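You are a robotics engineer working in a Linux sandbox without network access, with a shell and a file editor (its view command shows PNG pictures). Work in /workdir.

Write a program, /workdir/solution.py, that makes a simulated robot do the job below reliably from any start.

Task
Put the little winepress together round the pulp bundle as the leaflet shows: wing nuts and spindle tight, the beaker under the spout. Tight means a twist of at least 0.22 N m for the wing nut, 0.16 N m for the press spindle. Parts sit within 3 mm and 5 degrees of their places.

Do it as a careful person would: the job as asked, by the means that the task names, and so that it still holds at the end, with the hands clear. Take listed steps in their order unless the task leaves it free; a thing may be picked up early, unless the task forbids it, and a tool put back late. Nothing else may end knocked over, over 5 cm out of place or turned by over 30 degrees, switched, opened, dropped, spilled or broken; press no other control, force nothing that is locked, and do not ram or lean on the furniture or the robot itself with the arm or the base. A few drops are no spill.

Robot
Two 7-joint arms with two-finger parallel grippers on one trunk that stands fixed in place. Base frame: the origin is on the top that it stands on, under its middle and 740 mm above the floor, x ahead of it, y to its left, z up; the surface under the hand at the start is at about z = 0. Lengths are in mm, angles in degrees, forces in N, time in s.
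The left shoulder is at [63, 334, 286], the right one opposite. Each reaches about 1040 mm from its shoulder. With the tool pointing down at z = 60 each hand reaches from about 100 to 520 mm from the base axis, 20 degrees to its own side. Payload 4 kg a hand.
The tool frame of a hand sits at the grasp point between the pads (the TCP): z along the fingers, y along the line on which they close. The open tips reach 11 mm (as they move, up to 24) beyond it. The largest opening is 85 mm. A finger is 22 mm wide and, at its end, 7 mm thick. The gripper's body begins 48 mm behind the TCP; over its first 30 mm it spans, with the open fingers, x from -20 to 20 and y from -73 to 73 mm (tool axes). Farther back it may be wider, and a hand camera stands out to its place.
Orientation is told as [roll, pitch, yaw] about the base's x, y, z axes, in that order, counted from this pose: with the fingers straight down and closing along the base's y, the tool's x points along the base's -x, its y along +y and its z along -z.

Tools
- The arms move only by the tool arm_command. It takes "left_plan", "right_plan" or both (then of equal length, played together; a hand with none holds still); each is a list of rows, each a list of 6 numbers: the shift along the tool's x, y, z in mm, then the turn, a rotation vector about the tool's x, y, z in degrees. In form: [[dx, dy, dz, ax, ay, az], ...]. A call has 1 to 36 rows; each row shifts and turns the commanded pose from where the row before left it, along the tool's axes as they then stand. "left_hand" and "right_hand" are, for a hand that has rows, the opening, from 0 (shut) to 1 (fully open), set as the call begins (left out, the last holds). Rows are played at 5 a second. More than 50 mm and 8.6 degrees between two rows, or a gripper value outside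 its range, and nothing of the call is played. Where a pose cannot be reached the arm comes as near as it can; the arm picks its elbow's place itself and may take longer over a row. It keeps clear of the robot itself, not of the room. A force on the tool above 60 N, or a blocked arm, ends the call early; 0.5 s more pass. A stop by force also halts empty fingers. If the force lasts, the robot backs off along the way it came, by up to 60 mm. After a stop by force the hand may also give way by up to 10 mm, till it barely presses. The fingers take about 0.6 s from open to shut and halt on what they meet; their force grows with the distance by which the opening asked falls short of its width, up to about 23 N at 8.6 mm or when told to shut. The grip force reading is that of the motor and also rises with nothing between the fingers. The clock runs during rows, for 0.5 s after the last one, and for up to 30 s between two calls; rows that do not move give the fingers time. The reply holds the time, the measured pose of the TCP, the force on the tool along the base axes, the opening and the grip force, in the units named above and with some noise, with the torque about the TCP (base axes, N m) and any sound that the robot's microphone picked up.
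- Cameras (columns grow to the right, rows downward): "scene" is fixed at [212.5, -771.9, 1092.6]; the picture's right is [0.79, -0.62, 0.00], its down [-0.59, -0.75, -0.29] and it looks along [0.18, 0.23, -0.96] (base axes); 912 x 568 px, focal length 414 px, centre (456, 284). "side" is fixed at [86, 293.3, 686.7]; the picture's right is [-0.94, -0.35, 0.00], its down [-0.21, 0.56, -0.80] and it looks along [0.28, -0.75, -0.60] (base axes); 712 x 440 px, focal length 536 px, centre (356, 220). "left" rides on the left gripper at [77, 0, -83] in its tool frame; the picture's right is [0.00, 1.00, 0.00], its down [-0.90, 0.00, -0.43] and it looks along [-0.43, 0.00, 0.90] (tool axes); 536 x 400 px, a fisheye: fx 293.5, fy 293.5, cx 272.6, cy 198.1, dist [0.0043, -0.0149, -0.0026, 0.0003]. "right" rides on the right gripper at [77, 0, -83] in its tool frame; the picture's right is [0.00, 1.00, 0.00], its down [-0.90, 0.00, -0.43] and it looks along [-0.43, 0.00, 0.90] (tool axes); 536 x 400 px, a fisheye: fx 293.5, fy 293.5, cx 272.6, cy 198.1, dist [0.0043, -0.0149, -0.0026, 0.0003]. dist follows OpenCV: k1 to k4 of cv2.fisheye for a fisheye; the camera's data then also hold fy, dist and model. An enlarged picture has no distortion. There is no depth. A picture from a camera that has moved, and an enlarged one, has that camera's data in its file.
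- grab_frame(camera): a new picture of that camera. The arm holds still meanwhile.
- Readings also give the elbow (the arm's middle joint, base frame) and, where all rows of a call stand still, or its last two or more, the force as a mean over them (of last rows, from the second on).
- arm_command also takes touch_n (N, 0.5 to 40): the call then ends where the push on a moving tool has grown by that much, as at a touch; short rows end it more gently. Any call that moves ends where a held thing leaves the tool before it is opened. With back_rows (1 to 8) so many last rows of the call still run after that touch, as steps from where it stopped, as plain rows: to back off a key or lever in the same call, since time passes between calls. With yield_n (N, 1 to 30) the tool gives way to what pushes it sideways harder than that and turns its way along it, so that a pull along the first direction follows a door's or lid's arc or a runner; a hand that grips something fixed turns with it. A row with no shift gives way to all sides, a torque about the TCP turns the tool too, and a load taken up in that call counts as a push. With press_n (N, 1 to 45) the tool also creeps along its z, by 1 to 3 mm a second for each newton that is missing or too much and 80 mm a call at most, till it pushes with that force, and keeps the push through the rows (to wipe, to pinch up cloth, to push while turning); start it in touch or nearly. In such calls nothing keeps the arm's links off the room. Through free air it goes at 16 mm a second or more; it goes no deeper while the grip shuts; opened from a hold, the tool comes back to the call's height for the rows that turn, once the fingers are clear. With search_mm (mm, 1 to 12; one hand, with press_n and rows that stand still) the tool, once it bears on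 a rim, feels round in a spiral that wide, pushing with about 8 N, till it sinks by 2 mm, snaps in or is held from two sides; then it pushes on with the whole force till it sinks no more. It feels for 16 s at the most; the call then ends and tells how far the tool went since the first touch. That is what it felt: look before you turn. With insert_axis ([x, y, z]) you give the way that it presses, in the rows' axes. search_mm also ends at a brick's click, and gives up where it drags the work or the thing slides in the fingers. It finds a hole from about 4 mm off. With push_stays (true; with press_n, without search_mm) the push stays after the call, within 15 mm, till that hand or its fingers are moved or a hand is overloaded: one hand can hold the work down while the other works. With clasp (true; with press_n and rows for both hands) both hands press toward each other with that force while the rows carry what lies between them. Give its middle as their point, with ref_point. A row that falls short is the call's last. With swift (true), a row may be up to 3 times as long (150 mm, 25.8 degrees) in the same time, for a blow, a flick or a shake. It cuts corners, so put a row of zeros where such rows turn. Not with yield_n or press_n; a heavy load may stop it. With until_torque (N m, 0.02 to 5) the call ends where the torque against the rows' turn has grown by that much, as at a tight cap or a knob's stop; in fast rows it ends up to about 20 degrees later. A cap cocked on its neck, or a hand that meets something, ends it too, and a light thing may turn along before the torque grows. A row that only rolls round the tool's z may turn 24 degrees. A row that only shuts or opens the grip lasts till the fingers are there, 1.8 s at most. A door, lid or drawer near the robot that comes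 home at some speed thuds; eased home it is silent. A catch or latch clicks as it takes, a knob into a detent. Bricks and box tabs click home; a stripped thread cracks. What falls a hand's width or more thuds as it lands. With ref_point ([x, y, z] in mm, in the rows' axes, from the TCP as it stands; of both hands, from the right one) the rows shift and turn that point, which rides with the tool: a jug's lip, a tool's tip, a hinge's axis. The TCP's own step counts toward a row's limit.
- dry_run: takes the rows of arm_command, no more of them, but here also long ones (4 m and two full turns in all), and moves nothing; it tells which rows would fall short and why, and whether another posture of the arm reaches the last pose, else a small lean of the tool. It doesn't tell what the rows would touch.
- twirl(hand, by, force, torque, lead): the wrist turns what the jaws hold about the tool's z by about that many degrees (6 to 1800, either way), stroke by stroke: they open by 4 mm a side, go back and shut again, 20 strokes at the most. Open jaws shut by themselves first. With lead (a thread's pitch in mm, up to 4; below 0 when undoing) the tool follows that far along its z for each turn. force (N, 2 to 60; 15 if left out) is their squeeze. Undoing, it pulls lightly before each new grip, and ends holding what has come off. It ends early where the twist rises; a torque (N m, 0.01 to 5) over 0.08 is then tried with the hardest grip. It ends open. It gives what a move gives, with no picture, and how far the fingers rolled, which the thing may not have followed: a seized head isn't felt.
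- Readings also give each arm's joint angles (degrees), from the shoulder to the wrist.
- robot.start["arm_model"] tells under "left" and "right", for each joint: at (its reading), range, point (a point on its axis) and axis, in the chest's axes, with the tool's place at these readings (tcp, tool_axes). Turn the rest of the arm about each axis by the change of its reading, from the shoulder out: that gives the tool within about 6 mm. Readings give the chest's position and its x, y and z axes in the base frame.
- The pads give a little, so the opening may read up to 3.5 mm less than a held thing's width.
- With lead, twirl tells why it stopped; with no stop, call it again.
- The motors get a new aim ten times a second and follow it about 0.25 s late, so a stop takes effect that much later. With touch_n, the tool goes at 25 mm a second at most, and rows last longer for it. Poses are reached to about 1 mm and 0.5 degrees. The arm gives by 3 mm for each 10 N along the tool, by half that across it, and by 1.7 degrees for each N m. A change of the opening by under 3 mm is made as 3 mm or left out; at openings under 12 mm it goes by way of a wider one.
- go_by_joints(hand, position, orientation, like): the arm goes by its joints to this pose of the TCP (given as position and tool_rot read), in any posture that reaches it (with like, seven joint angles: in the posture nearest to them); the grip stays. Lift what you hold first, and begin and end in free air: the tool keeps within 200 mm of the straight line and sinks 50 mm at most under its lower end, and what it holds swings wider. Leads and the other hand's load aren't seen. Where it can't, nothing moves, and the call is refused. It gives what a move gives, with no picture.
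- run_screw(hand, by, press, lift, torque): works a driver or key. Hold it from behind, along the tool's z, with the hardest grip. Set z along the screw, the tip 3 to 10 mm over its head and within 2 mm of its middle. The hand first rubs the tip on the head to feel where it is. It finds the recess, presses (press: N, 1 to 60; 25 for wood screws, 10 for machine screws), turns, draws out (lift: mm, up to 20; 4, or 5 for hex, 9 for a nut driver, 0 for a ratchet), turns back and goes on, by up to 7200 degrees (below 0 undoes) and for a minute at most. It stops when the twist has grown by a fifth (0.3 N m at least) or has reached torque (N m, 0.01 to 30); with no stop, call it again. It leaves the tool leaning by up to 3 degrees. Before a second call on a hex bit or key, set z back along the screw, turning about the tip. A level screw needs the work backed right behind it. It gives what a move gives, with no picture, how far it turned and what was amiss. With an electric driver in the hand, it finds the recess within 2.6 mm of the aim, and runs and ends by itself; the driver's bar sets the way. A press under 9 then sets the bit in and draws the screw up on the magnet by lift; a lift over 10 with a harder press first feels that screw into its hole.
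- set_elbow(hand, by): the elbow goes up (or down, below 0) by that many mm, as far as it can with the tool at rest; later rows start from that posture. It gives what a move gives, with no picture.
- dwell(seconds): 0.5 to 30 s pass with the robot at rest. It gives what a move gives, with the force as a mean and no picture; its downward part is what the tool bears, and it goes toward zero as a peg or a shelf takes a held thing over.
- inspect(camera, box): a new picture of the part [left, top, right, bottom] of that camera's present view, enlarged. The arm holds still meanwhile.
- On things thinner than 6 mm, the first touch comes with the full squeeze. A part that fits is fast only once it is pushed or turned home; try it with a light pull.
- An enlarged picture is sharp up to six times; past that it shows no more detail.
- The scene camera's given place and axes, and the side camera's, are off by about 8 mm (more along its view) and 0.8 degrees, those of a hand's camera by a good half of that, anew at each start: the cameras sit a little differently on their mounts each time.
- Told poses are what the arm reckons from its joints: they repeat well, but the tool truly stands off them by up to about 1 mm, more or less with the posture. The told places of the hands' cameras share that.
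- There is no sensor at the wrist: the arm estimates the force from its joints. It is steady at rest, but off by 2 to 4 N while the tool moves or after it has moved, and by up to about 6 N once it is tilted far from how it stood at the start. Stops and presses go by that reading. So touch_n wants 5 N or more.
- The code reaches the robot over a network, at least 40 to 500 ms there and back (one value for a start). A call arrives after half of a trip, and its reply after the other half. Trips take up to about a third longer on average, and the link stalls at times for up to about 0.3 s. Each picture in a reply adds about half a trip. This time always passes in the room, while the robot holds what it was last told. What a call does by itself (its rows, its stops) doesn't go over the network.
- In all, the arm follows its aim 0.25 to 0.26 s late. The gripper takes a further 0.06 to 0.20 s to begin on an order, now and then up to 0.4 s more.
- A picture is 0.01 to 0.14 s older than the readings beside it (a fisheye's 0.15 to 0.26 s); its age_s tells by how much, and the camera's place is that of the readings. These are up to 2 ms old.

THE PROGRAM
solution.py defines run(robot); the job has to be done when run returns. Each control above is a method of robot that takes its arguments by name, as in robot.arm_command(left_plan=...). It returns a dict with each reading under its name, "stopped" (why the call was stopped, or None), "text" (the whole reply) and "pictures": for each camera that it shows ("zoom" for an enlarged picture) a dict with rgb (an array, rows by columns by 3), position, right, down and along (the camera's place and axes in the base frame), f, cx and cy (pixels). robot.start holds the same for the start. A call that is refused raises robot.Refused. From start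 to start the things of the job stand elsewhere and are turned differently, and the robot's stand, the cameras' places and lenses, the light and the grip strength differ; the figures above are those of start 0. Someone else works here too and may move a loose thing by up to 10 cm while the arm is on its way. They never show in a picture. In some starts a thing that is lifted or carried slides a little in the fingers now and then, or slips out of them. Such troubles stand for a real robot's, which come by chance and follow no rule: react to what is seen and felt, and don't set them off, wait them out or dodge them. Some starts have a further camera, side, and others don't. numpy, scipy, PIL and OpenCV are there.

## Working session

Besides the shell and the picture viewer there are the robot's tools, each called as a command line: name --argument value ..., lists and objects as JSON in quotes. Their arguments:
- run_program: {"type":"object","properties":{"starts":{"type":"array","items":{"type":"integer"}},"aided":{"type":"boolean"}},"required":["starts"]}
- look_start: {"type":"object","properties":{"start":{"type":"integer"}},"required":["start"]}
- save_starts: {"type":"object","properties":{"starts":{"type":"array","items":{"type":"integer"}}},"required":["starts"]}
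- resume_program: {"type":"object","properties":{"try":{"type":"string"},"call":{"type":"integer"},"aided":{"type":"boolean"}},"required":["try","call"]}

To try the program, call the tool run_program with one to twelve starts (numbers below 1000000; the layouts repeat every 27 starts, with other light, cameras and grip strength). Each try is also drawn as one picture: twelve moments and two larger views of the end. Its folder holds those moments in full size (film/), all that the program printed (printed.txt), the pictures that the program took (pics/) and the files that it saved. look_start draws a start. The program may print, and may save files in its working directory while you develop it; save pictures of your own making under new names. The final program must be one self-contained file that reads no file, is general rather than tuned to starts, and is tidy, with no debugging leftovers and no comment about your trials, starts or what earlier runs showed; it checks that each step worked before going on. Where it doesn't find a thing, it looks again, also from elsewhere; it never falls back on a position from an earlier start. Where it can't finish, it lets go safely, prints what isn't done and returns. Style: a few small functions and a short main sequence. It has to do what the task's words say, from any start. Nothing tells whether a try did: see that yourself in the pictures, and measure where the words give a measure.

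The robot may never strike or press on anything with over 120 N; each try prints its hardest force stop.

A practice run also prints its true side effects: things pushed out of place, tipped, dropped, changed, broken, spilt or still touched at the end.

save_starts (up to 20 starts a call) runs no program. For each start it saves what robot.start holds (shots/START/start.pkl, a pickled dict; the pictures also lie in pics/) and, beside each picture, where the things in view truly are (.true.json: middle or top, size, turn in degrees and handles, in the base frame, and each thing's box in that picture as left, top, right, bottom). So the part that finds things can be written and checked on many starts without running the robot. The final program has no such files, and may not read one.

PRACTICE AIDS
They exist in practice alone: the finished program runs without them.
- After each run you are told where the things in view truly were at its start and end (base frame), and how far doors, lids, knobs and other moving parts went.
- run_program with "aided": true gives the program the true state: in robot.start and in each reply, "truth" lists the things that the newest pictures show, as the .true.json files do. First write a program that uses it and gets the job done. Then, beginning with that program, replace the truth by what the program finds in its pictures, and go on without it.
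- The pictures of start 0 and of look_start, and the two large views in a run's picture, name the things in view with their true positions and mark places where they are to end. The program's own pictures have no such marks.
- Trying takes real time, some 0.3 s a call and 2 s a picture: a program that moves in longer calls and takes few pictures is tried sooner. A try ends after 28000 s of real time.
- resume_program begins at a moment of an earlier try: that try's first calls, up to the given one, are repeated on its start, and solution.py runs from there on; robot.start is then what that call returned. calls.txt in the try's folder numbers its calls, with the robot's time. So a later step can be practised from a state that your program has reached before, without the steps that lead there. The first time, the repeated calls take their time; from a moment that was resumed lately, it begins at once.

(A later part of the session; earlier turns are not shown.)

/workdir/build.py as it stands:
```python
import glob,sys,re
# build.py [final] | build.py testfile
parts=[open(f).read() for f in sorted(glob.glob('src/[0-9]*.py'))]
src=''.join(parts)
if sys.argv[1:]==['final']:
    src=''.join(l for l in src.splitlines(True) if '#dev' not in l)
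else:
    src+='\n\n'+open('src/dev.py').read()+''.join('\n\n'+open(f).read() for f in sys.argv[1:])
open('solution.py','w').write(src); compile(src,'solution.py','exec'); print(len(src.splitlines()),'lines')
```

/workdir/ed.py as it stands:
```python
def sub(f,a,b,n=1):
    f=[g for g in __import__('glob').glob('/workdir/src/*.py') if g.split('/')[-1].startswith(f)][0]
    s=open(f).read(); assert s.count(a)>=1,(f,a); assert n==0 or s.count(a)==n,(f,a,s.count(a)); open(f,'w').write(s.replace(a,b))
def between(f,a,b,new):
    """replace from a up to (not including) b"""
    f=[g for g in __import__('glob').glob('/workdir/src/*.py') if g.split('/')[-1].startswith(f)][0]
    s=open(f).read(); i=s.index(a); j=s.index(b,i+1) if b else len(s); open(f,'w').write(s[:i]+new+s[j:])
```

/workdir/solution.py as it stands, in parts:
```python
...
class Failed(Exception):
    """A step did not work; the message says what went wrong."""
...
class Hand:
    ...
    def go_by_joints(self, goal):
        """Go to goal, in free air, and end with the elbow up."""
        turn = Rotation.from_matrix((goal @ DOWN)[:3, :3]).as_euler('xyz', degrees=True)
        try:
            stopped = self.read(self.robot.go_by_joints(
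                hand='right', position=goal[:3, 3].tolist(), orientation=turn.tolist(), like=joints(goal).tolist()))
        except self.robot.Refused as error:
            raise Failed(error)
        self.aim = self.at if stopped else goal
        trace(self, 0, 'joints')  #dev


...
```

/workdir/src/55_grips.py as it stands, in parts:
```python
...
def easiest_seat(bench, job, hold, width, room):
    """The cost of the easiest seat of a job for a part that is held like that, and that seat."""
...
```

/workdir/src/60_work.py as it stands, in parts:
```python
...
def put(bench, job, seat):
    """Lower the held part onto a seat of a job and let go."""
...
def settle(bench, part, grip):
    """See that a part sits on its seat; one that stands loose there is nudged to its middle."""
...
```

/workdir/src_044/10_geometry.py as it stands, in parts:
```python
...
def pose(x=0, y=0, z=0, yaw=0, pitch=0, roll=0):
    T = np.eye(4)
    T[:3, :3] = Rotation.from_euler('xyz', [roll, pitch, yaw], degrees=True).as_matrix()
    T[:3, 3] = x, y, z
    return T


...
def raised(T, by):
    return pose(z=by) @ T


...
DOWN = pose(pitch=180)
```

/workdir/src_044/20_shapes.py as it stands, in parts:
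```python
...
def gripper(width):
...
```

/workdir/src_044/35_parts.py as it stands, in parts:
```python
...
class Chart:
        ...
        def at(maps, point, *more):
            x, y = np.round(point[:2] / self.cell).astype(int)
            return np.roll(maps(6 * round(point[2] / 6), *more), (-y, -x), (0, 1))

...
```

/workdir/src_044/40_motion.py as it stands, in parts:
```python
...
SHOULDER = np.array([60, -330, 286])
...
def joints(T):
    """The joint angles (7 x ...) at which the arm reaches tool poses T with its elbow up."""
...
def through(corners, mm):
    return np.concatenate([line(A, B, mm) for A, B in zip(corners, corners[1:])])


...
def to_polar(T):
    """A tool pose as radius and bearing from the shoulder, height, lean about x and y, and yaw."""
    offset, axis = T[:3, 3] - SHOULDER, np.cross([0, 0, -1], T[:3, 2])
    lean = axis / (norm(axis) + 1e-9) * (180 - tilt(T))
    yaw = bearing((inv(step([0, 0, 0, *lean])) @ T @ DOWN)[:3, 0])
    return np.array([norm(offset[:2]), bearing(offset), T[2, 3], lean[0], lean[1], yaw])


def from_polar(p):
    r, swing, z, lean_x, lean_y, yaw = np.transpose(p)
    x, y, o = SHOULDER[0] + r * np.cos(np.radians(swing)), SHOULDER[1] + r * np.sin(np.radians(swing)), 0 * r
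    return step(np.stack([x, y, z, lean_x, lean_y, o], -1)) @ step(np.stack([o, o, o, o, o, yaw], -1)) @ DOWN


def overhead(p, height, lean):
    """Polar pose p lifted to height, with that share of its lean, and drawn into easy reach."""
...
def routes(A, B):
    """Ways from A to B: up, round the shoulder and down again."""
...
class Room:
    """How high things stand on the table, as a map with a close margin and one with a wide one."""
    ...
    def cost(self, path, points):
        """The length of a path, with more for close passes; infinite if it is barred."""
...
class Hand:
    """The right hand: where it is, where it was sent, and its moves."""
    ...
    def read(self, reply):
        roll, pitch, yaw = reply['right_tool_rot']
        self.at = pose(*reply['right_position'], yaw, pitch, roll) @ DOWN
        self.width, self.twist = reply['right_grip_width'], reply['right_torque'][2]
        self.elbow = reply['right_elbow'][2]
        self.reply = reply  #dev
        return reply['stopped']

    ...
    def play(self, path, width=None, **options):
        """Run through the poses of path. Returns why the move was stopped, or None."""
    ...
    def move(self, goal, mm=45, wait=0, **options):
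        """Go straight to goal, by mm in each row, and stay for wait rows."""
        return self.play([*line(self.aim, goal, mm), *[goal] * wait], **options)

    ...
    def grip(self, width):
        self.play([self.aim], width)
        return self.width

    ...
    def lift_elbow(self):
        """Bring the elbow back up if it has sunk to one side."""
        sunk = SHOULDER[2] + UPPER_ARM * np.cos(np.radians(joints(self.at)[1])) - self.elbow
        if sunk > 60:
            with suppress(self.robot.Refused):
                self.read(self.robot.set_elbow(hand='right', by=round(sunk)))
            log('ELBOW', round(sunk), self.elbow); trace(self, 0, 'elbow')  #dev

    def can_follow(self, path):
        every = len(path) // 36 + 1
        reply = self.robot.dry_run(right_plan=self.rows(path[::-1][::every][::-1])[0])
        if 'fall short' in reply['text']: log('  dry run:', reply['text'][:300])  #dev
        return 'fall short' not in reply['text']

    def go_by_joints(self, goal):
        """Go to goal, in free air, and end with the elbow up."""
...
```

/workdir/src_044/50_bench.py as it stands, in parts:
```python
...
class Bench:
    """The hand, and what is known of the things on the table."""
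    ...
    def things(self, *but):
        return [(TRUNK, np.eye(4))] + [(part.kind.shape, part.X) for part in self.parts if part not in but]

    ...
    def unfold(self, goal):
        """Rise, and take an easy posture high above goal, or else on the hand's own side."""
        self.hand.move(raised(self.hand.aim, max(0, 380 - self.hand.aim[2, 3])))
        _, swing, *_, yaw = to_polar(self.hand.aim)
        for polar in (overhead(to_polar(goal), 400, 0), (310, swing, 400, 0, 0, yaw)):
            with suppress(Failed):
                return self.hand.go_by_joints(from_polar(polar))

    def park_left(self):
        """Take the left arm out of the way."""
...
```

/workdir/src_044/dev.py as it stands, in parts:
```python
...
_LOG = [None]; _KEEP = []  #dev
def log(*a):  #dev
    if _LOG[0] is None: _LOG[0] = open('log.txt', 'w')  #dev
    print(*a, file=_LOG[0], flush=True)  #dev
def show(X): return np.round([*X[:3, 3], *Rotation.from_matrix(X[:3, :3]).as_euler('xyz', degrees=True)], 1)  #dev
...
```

```bash
cd /workdir; cp -r src src_047; cat > e21.py <<'E'
exec(open('ed.py').read())
between('50',"    def unfold(self, goal):","    def park_left(self):",'''    def unfold(self, goal):
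        """Rise and take an easy posture: high above goal, or else near the shoulder, where any posture is close."""
        hand = self.hand
        hand.move(raised(hand.aim, max(0, 380 - hand.aim[2, 3])))
        try:
            hand.go_by_joints(from_polar(overhead(to_polar(goal), 400, 0)))
        except Failed:
            log('UNFOLD by rows')  #dev
            upright = overhead(to_polar(hand.aim), 400, 0)
            hand.play(through([hand.aim, *from_polar([upright, (310, *upright[1:])])], 45))
            hand.go_by_joints(hand.aim)

''')
E
python3 e21.py; cat ed.py; diff -r src src_047; grep -n "def install" -A24 src/60_work.py
cat > x8.py <<'E'
def run(robot):
    _LOG[0]=None
    b=Bench(robot); h=b.hand; b.park_left()
    def P(x,y,z,r,p,yaw): return pose(x,y,z,yaw,p,r)@DOWN
    def J(): return [round(j) for j in h.reply['right_joint angles']]
    def gj(T,like):
        turn = Rotation.from_matrix((T @ DOWN)[:3, :3]).as_euler('xyz', degrees=True)
        try: h.read(robot.go_by_joints(hand='right', position=T[:3, 3].tolist(), orientation=turn.tolist(), like=like)); h.aim=T
        except robot.Refused as e: print('refused',e)
    goal=P(382.2,-311.7,280,0.4,-54,97.4)
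    for j1,j3 in ((140,172),(-170,-138),(100,132)):
        near=from_polar((310,-32,400,0,0,119)); h.go_by_joints(near)
        gj(near,[j1,0,j3,90,0,90,-28]); print('flipped',J())
        h.move(P(553,-641,250,0,0,119)); h.move(P(553,-641,110,0,35,119)); h.lift_elbow(); print('far',J(),show(h.at@DOWN))
        h.move(raised(h.aim, 380-h.aim[2,3])); print('up',J(),show(h.at@DOWN))
        try: b.unfold(goal); print('unfolded',J(),show(h.at@DOWN), min(len(p) for p in routes(h.aim,goal) if Room([]).cost(p,gripper(56).skin)<np.inf))
        except Failed as e: print('FAILED',e,J())
E
python3 build.py x8.py
```

```text
def sub(f,a,b,n=1):
    f=[g for g in __import__('glob').glob('/workdir/src/*.py') if g.split('/')[-1].startswith(f)][0]
    s=open(f).read(); assert s.count(a)>=1,(f,a); assert n==0 or s.count(a)==n,(f,a,s.count(a)); open(f,'w').write(s.replace(a,b))
def between(f,a,b,new):
    """replace from a up to (not including) b"""
    f=[g for g in __import__('glob').glob('/workdir/src/*.py') if g.split('/')[-1].startswith(f)][0]
    s=open(f).read(); i=s.index(a); j=s.index(b,i+1) if b else len(s); open(f,'w').write(s[:i]+new+s[j:])
diff -r src/50_bench.py src_047/50_bench.py
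106,115c106,111
<         """Rise and take an easy posture: high above goal, or else near the shoulder, where any posture is close."""
<         hand = self.hand
<         hand.move(raised(hand.aim, max(0, 380 - hand.aim[2, 3])))
<         try:
<             hand.go_by_joints(from_polar(overhead(to_polar(goal), 400, 0)))
<         except Failed:
<             log('UNFOLD by rows')  #dev
<             upright = overhead(to_polar(hand.aim), 400, 0)
<             hand.play(through([hand.aim, *from_polar([upright, (310, *upright[1:])])], 45))
<             hand.go_by_joints(hand.aim)
---
>         """Rise, and take an easy posture high above goal, or else on the hand's own side."""
>         self.hand.move(raised(self.hand.aim, max(0, 380 - self.hand.aim[2, 3])))
>         _, swing, *_, yaw = to_polar(self.hand.aim)
>         for polar in (overhead(to_polar(goal), 400, 0), (310, swing, 400, 0, 0, yaw)):
>             with suppress(Failed):
>                 return self.hand.go_by_joints(from_polar(polar))
192:def install(bench, part, job):
193-    """Bring a part to one of the seats of a job and see that it sits there."""
194-    trouble = Failed(f'the {part.kind.name} cannot be brought upright')
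195-    for _ in range(10):
196-        try:
197-            grip = approach(bench, part, job)
198-            pick(bench, part, grip)
199-            put(bench, grip.job, grip.seat)
200-            if grip.job is job:
201-                return settle(bench, part, grip)
202-            bench.locate(part, bench.look(part.skin), 4)  # it may have rolled
203-            part.tried.clear()
204-        except Lost:
205-            raise
206-        except Failed as error:
207-            log('TROUBLE', error)  #dev
208-            trouble = error
209-            if bench.held:
210-                set_aside(bench)
211-    raise trouble
212-
213-
214-def fit_all(bench, name, every, **way):
215-    """Put each part of a kind on a free seat, turned by any multiple of every; one that fails gets a later turn."""
216-    queue = sorted(bench.all(name), key=lambda part: norm(part.X[:2, 3] - SHOULDER[:2]))
1706 lines
```

run_program --starts '[133]'

```text
start 133: the program ran to its end; ended at 88 s after 23 calls; force stops 0; side effects: none; picture: runs/048_start133/film.png
truly, at the start (base frame, mm): winepress base middle [380.0, -326.0, 101.0], turned 0.0 degrees; oak stave middle [89.0, -63.0, 52.0], turned -80.0 degrees; oak stave middle [99.0, -114.0, 52.0], turned -80.0 degrees; oak stave middle [108.0, -165.0, 52.0], turned -80.0 degrees; oak stave middle [137.0, -54.0, 52.0], turned -80.0 degrees; oak stave middle [146.0, -105.0, 52.0], turned -80.0 degrees; oak stave middle [155.0, -156.0, 52.0], turned -80.0 degrees; oak stave middle [184.0, -45.0, 52.0], turned -80.0 degrees; oak stave middle [193.0, -97.0, 52.0], turned -80.0 degrees; oak stave middle [202.0, -148.0, 52.0], turned -80.0 degrees; tied pulp bundle middle [196.0, -543.0, 34.0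], turned -120.0 degrees; steel hoop middle [364.0, -26.0, 10.0], turned -74.0 degrees; wooden follower middle [257.0, -712.0, 22.0], turned 98.0 degrees; crossbeam middle [438.0, -622.0, 9.0], turned -90.0 degrees; juice beaker middle [542.0, -541.0, 19.0], turned 159.0 degrees; wing nut middle [136.0, -429.0, 10.0], turned -8.0 degrees
truly, at the end (base frame, mm): winepress base middle [380.0, -326.0, 101.0], turned 0.0 degrees; oak stave middle [89.0, -63.0, 52.0], turned -80.0 degrees; oak stave middle [99.0, -114.0, 52.0], turned -80.0 degrees; oak stave middle [108.0, -165.0, 52.0], turned -80.0 degrees; oak stave middle [137.0, -54.0, 52.0], turned -80.0 degrees; oak stave middle [146.0, -105.0, 52.0], turned -80.0 degrees; oak stave middle [155.0, -156.0, 52.0], turned -80.0 degrees; oak stave middle [184.0, -45.0, 52.0], turned -80.0 degrees; oak stave middle [193.0, -97.0, 52.0], turned -80.0 degrees; oak stave middle [202.0, -148.0, 52.0], turned -80.0 degrees; tied pulp bundle middle [196.0, -543.0, 34.0], turned -120.0 degrees; steel hoop middle [364.0, -26.0, 10.0], turned -74.0 degrees; wooden follower middle [257.0, -712.0, 22.0], turned 98.0 degrees; crossbeam middle [438.0, -622.0, 9.0], turned -90.0 degrees; juice beaker middle [542.0, -541.0, 19.0], turned 159.0 degrees; wing nut middle [136.0, -429.0, 10.0], turned -8.0 degrees
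flipped [116, 2, 153, 91, 0, 91, -24]
far [147, -38, 167, 108, 81, 28, -109] [ 553.3 -641.1  109.7    0.1   34.8  118.8]
up [125, -22, 134, 84, 46, 62, -62] [ 552.7 -641.2  380.3    0.1   34.9  119. ]
unfolded [20, 0, 18, 89, 0, 90, -85] [ 381.9 -311.8  399.8   -0.3    0.2   97.6] 9
flipped [-160, -1, -123, 89, -1, 91, -24]
far [-174, -46, -133, 107, -52, 13, 9] [ 552.8 -641.3  110.5    0.1   35.1  119. ]
up [-159, -34, -102, 81, -28, 56, -8] [ 552.5 -640.4  380.8    0.    35.1  119. ]
unfolded [-14, 2, -18, 88, 0, 90, -86] [ 381.8 -311.6  399.8   -0.1   -0.    97.6] 9
flipped [88, 4, 128, 91, -3, 91, -22]
far [134, -42, 148, 109, 90, 40, -112] [ 553.3 -640.9  109.9   -0.3   34.9  118.9]
up [120, -24, 126, 84, 50, 64, -65] [ 552.9 -641.1  380.3   -0.3   34.9  118.9]
unfolded [21, 0, 18, 89, 0, 90, -85] [ 381.9 -311.5  399.5   -0.2    0.1   97.6] 9
```

```bash
cd /workdir; cat > e22.py <<'E'
exec(open('ed.py').read())
between('50',"    def unfold(self, goal):","    def park_left(self):",'''    def unfold(self, goal):
        """Rise and take an easy posture: high above goal, or else on the hand's own side."""
        hand = self.hand
        hand.move(raised(hand.aim, max(0, 380 - hand.aim[2, 3])))
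        _, swing, *_, yaw = to_polar(hand.aim)
        for polar in (overhead(to_polar(goal), 400, 0), (310, swing, 400, 0, 0, yaw)):
            with suppress(Failed):
                return hand.go_by_joints(from_polar(polar))
        log('UNFOLD by rows')  #dev
        straight = pose(*SHOULDER[:2], yaw=swing) @ pose(550, 0, 420, pitch=-55)  # here a flipped wrist turns back
        hand.move(straight @ pose(yaw=yaw - swing) @ DOWN)
        hand.go_by_joints(straight @ DOWN)

''')
sub('60',"""            put(bench, grip.job, grip.seat)
            if grip.job is job:
                return settle(bench, part, grip)
""","""            if grip.job is job:
                put(bench, job, grip.seat)
                return settle(bench, part, grip)
            cost, seat = easiest_seat(bench, grip.job, bench.hold, grip.width, Room(bench.things(part)))
            put(bench, grip.job, seat if cost < np.inf else grip.seat)
""")
E
python3 e22.py
cat > x8.py <<'E'
def run(robot):
    _LOG[0]=None
    b=Bench(robot); h=b.hand; b.park_left()
    def P(x,y,z,r,p,yaw): return pose(x,y,z,yaw,p,r)@DOWN
    def J(): return [round(j) for j in h.reply['right_joint angles']]
    def gj(T,like):
        turn = Rotation.from_matrix((T @ DOWN)[:3, :3]).as_euler('xyz', degrees=True)
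        try: h.read(robot.go_by_joints(hand='right', position=T[:3, 3].tolist(), orientation=turn.tolist(), like=like)); h.aim=T
        except robot.Refused as e: print('refused',e)
    old=Hand.go_by_joints
    def loud(self,T):
        try: old(self,T)
        except Failed as e: print('   refused:',str(e)[:110]); raise
    Hand.go_by_joints=loud
    goal=P(382.2,-311.7,280,0.4,-54,97.4)
    S=pose(*SHOULDER[:2], yaw=-32) @ pose(550, 0, 420, pitch=-55)
    print('model',joints(S@DOWN).round())
    for j1,j3,j5 in ((-170,-138,None),(-32,0,170),(-32,0,-170),(140,172,170),(-170,-138,-170)):
        near=from_polar((310,-32,400,0,0,119)); h.go_by_joints(near)
        if j5 is None: gj(near,[j1,0,j3,90,0,90,-28])
        else:
            T=S@pose(yaw=151)@DOWN; h.move(T); gj(T,[j1,0,j3,110,j5,-15,150*np.sign(j5)])
        print('flipped',J())
        h.move(P(553,-641,250,0,0,119)); h.move(P(553,-641,80,0,35,119)); h.lift_elbow()
        if j5 is None: h.move(P(553,-641,30,0,35,119),10); print('low',J()); h.move(P(553,-641,75,0,35,119),10); h.lift_elbow()
        path=min(routes(h.aim,goal),key=lambda p:Room([]).cost(p,gripper(56).skin)+1e3*(p[:,2,3].max()<285))
        print('far',J(),show(h.at@DOWN),'can follow',h.can_follow(path))
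        try: b.unfold(goal); path=min(routes(h.aim,goal),key=lambda p:Room([]).cost(p,gripper(56).skin)); print('unfolded',J(),show(h.at@DOWN),len(path),h.can_follow(path))
        except Failed as e: print('FAILED',J())
E
python3 build.py x8.py
```

```text
1721 lines
```

run_program --starts '[133]'

```text
start 133: the program ran to its end; ended at 176 s after 51 calls; force stops 0; side effects: none; picture: runs/049_start133/film.png
truly, at the start (base frame, mm): winepress base middle [380.0, -326.0, 101.0], turned 0.0 degrees; oak stave middle [89.0, -63.0, 52.0], turned -80.0 degrees; oak stave middle [99.0, -114.0, 52.0], turned -80.0 degrees; oak stave middle [108.0, -165.0, 52.0], turned -80.0 degrees; oak stave middle [137.0, -54.0, 52.0], turned -80.0 degrees; oak stave middle [146.0, -105.0, 52.0], turned -80.0 degrees; oak stave middle [155.0, -156.0, 52.0], turned -80.0 degrees; oak stave middle [184.0, -45.0, 52.0], turned -80.0 degrees; oak stave middle [193.0, -97.0, 52.0], turned -80.0 degrees; oak stave middle [202.0, -148.0, 52.0], turned -80.0 degrees; tied pulp bundle middle [196.0, -543.0, 34.0], turned -120.0 degrees; steel hoop middle [364.0, -26.0, 10.0], turned -74.0 degrees; wooden follower middle [257.0, -712.0, 22.0], turned 98.0 degrees; crossbeam middle [438.0, -622.0, 9.0], turned -90.0 degrees; juice beaker middle [542.0, -541.0, 19.0], turned 159.0 degrees; wing nut middle [136.0, -429.0, 10.0], turned -8.0 degrees
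truly, at the end (base frame, mm): winepress base middle [380.0, -326.0, 101.0], turned 0.0 degrees; oak stave middle [89.0, -63.0, 52.0], turned -80.0 degrees; oak stave middle [99.0, -114.0, 52.0], turned -80.0 degrees; oak stave middle [108.0, -165.0, 52.0], turned -80.0 degrees; oak stave middle [137.0, -54.0, 52.0], turned -80.0 degrees; oak stave middle [146.0, -105.0, 52.0], turned -80.0 degrees; oak stave middle [155.0, -156.0, 52.0], turned -80.0 degrees; oak stave middle [184.0, -45.0, 52.0], turned -80.0 degrees; oak stave middle [193.0, -97.0, 52.0], turned -80.0 degrees; oak stave middle [202.0, -148.0, 52.0], turned -80.0 degrees; tied pulp bundle middle [196.0, -543.0, 34.0], turned -120.0 degrees; steel hoop middle [364.0, -26.0, 10.0], turned -74.0 degrees; wooden follower middle [257.0, -712.0, 22.0], turned 98.0 degrees; crossbeam middle [438.0, -622.0, 9.0], turned -90.0 degrees; juice beaker middle [542.0, -541.0, 19.0], turned 159.0 degrees; wing nut middle [136.0, -429.0, 10.0], turned -8.0 degrees
model [ -32.    0.   -0.  110.   -0.   15. -180.]
flipped [-156, -1, -119, 89, -1, 90, -25]
low [-173, -58, -132, 108, -100, 15, 51]
far [-173, -51, -132, 108, -76, 13, 31] [ 552.8 -641.    74.9   -0.    35.   119.2] can follow True
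unfolded [-13, 2, -16, 88, 0, 91, -86] [ 382.5 -311.8  399.7    0.    -0.2   97.8] 9 True
flipped [-28, 0, 5, 110, 176, -15, 155]
far [3, 45, 36, 109, 155, -4, 162] [ 553.5 -640.9   80.2   -0.2   34.9  119.1] can follow True
unfolded [13, 1, 10, 89, 0, 90, -85] [ 382.  -311.8  400.    -0.1    0.1   97.5] 9 True
flipped [-157, -3, -119, 109, -24, 16, -4]
far [-175, -49, -135, 108, -67, 11, 23] [ 553.2 -640.4   81.     0.    35.   119.1] can follow True
unfolded [-10, 2, -14, 88, 0, 90, -86] [ 382.6 -311.6  400.2   -0.1    0.1   97.8] 9 True
flipped [101, 1, 138, 111, 161, -15, 172]
far [138, -12, 174, 98, 176, -35, 159] [ 534.7 -631.6  338.2  -19.4   30.2  114.6] can follow True
unfolded [18, 1, 16, 89, 0, 91, -85] [ 382.2 -311.3  399.9    0.     0.1   97.5] 9 True
flipped [-154, -3, -116, 109, -25, 17, -4]
far [-175, -49, -135, 108, -67, 11, 23] [ 552.7 -641.4   80.7    0.2   35.1  119. ] can follow True
unfolded [-16, 2, -19, 88, 0, 90, -86] [ 382.2 -312.2  400.    -0.1   -0.2   97.7] 9 True
```

```bash
cd /workdir; cat > e23.py <<'E'
exec(open('ed.py').read())
sub('50',"hand.go_by_joints(straight @ DOWN)","hand.go_by_joints(straight @ pose(yaw=180) @ DOWN)")
sub('40',"""            raise Failed(error)
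""","""            log('REFUSED', str(error)[:300], show(goal @ DOWN), joints(goal))  #dev
            raise Failed(error)
""")
E
python3 e23.py; python3 build.py; python3 -c "
from solution import *
print(joints(pose(*SHOULDER[:2], yaw=-32) @ pose(550, 0, 420, pitch=-55)@pose(yaw=180)@DOWN))"
```

```text
1691 lines
[-32.    0.2  -0.  110.1  -0.   14.7  -0. ]
```

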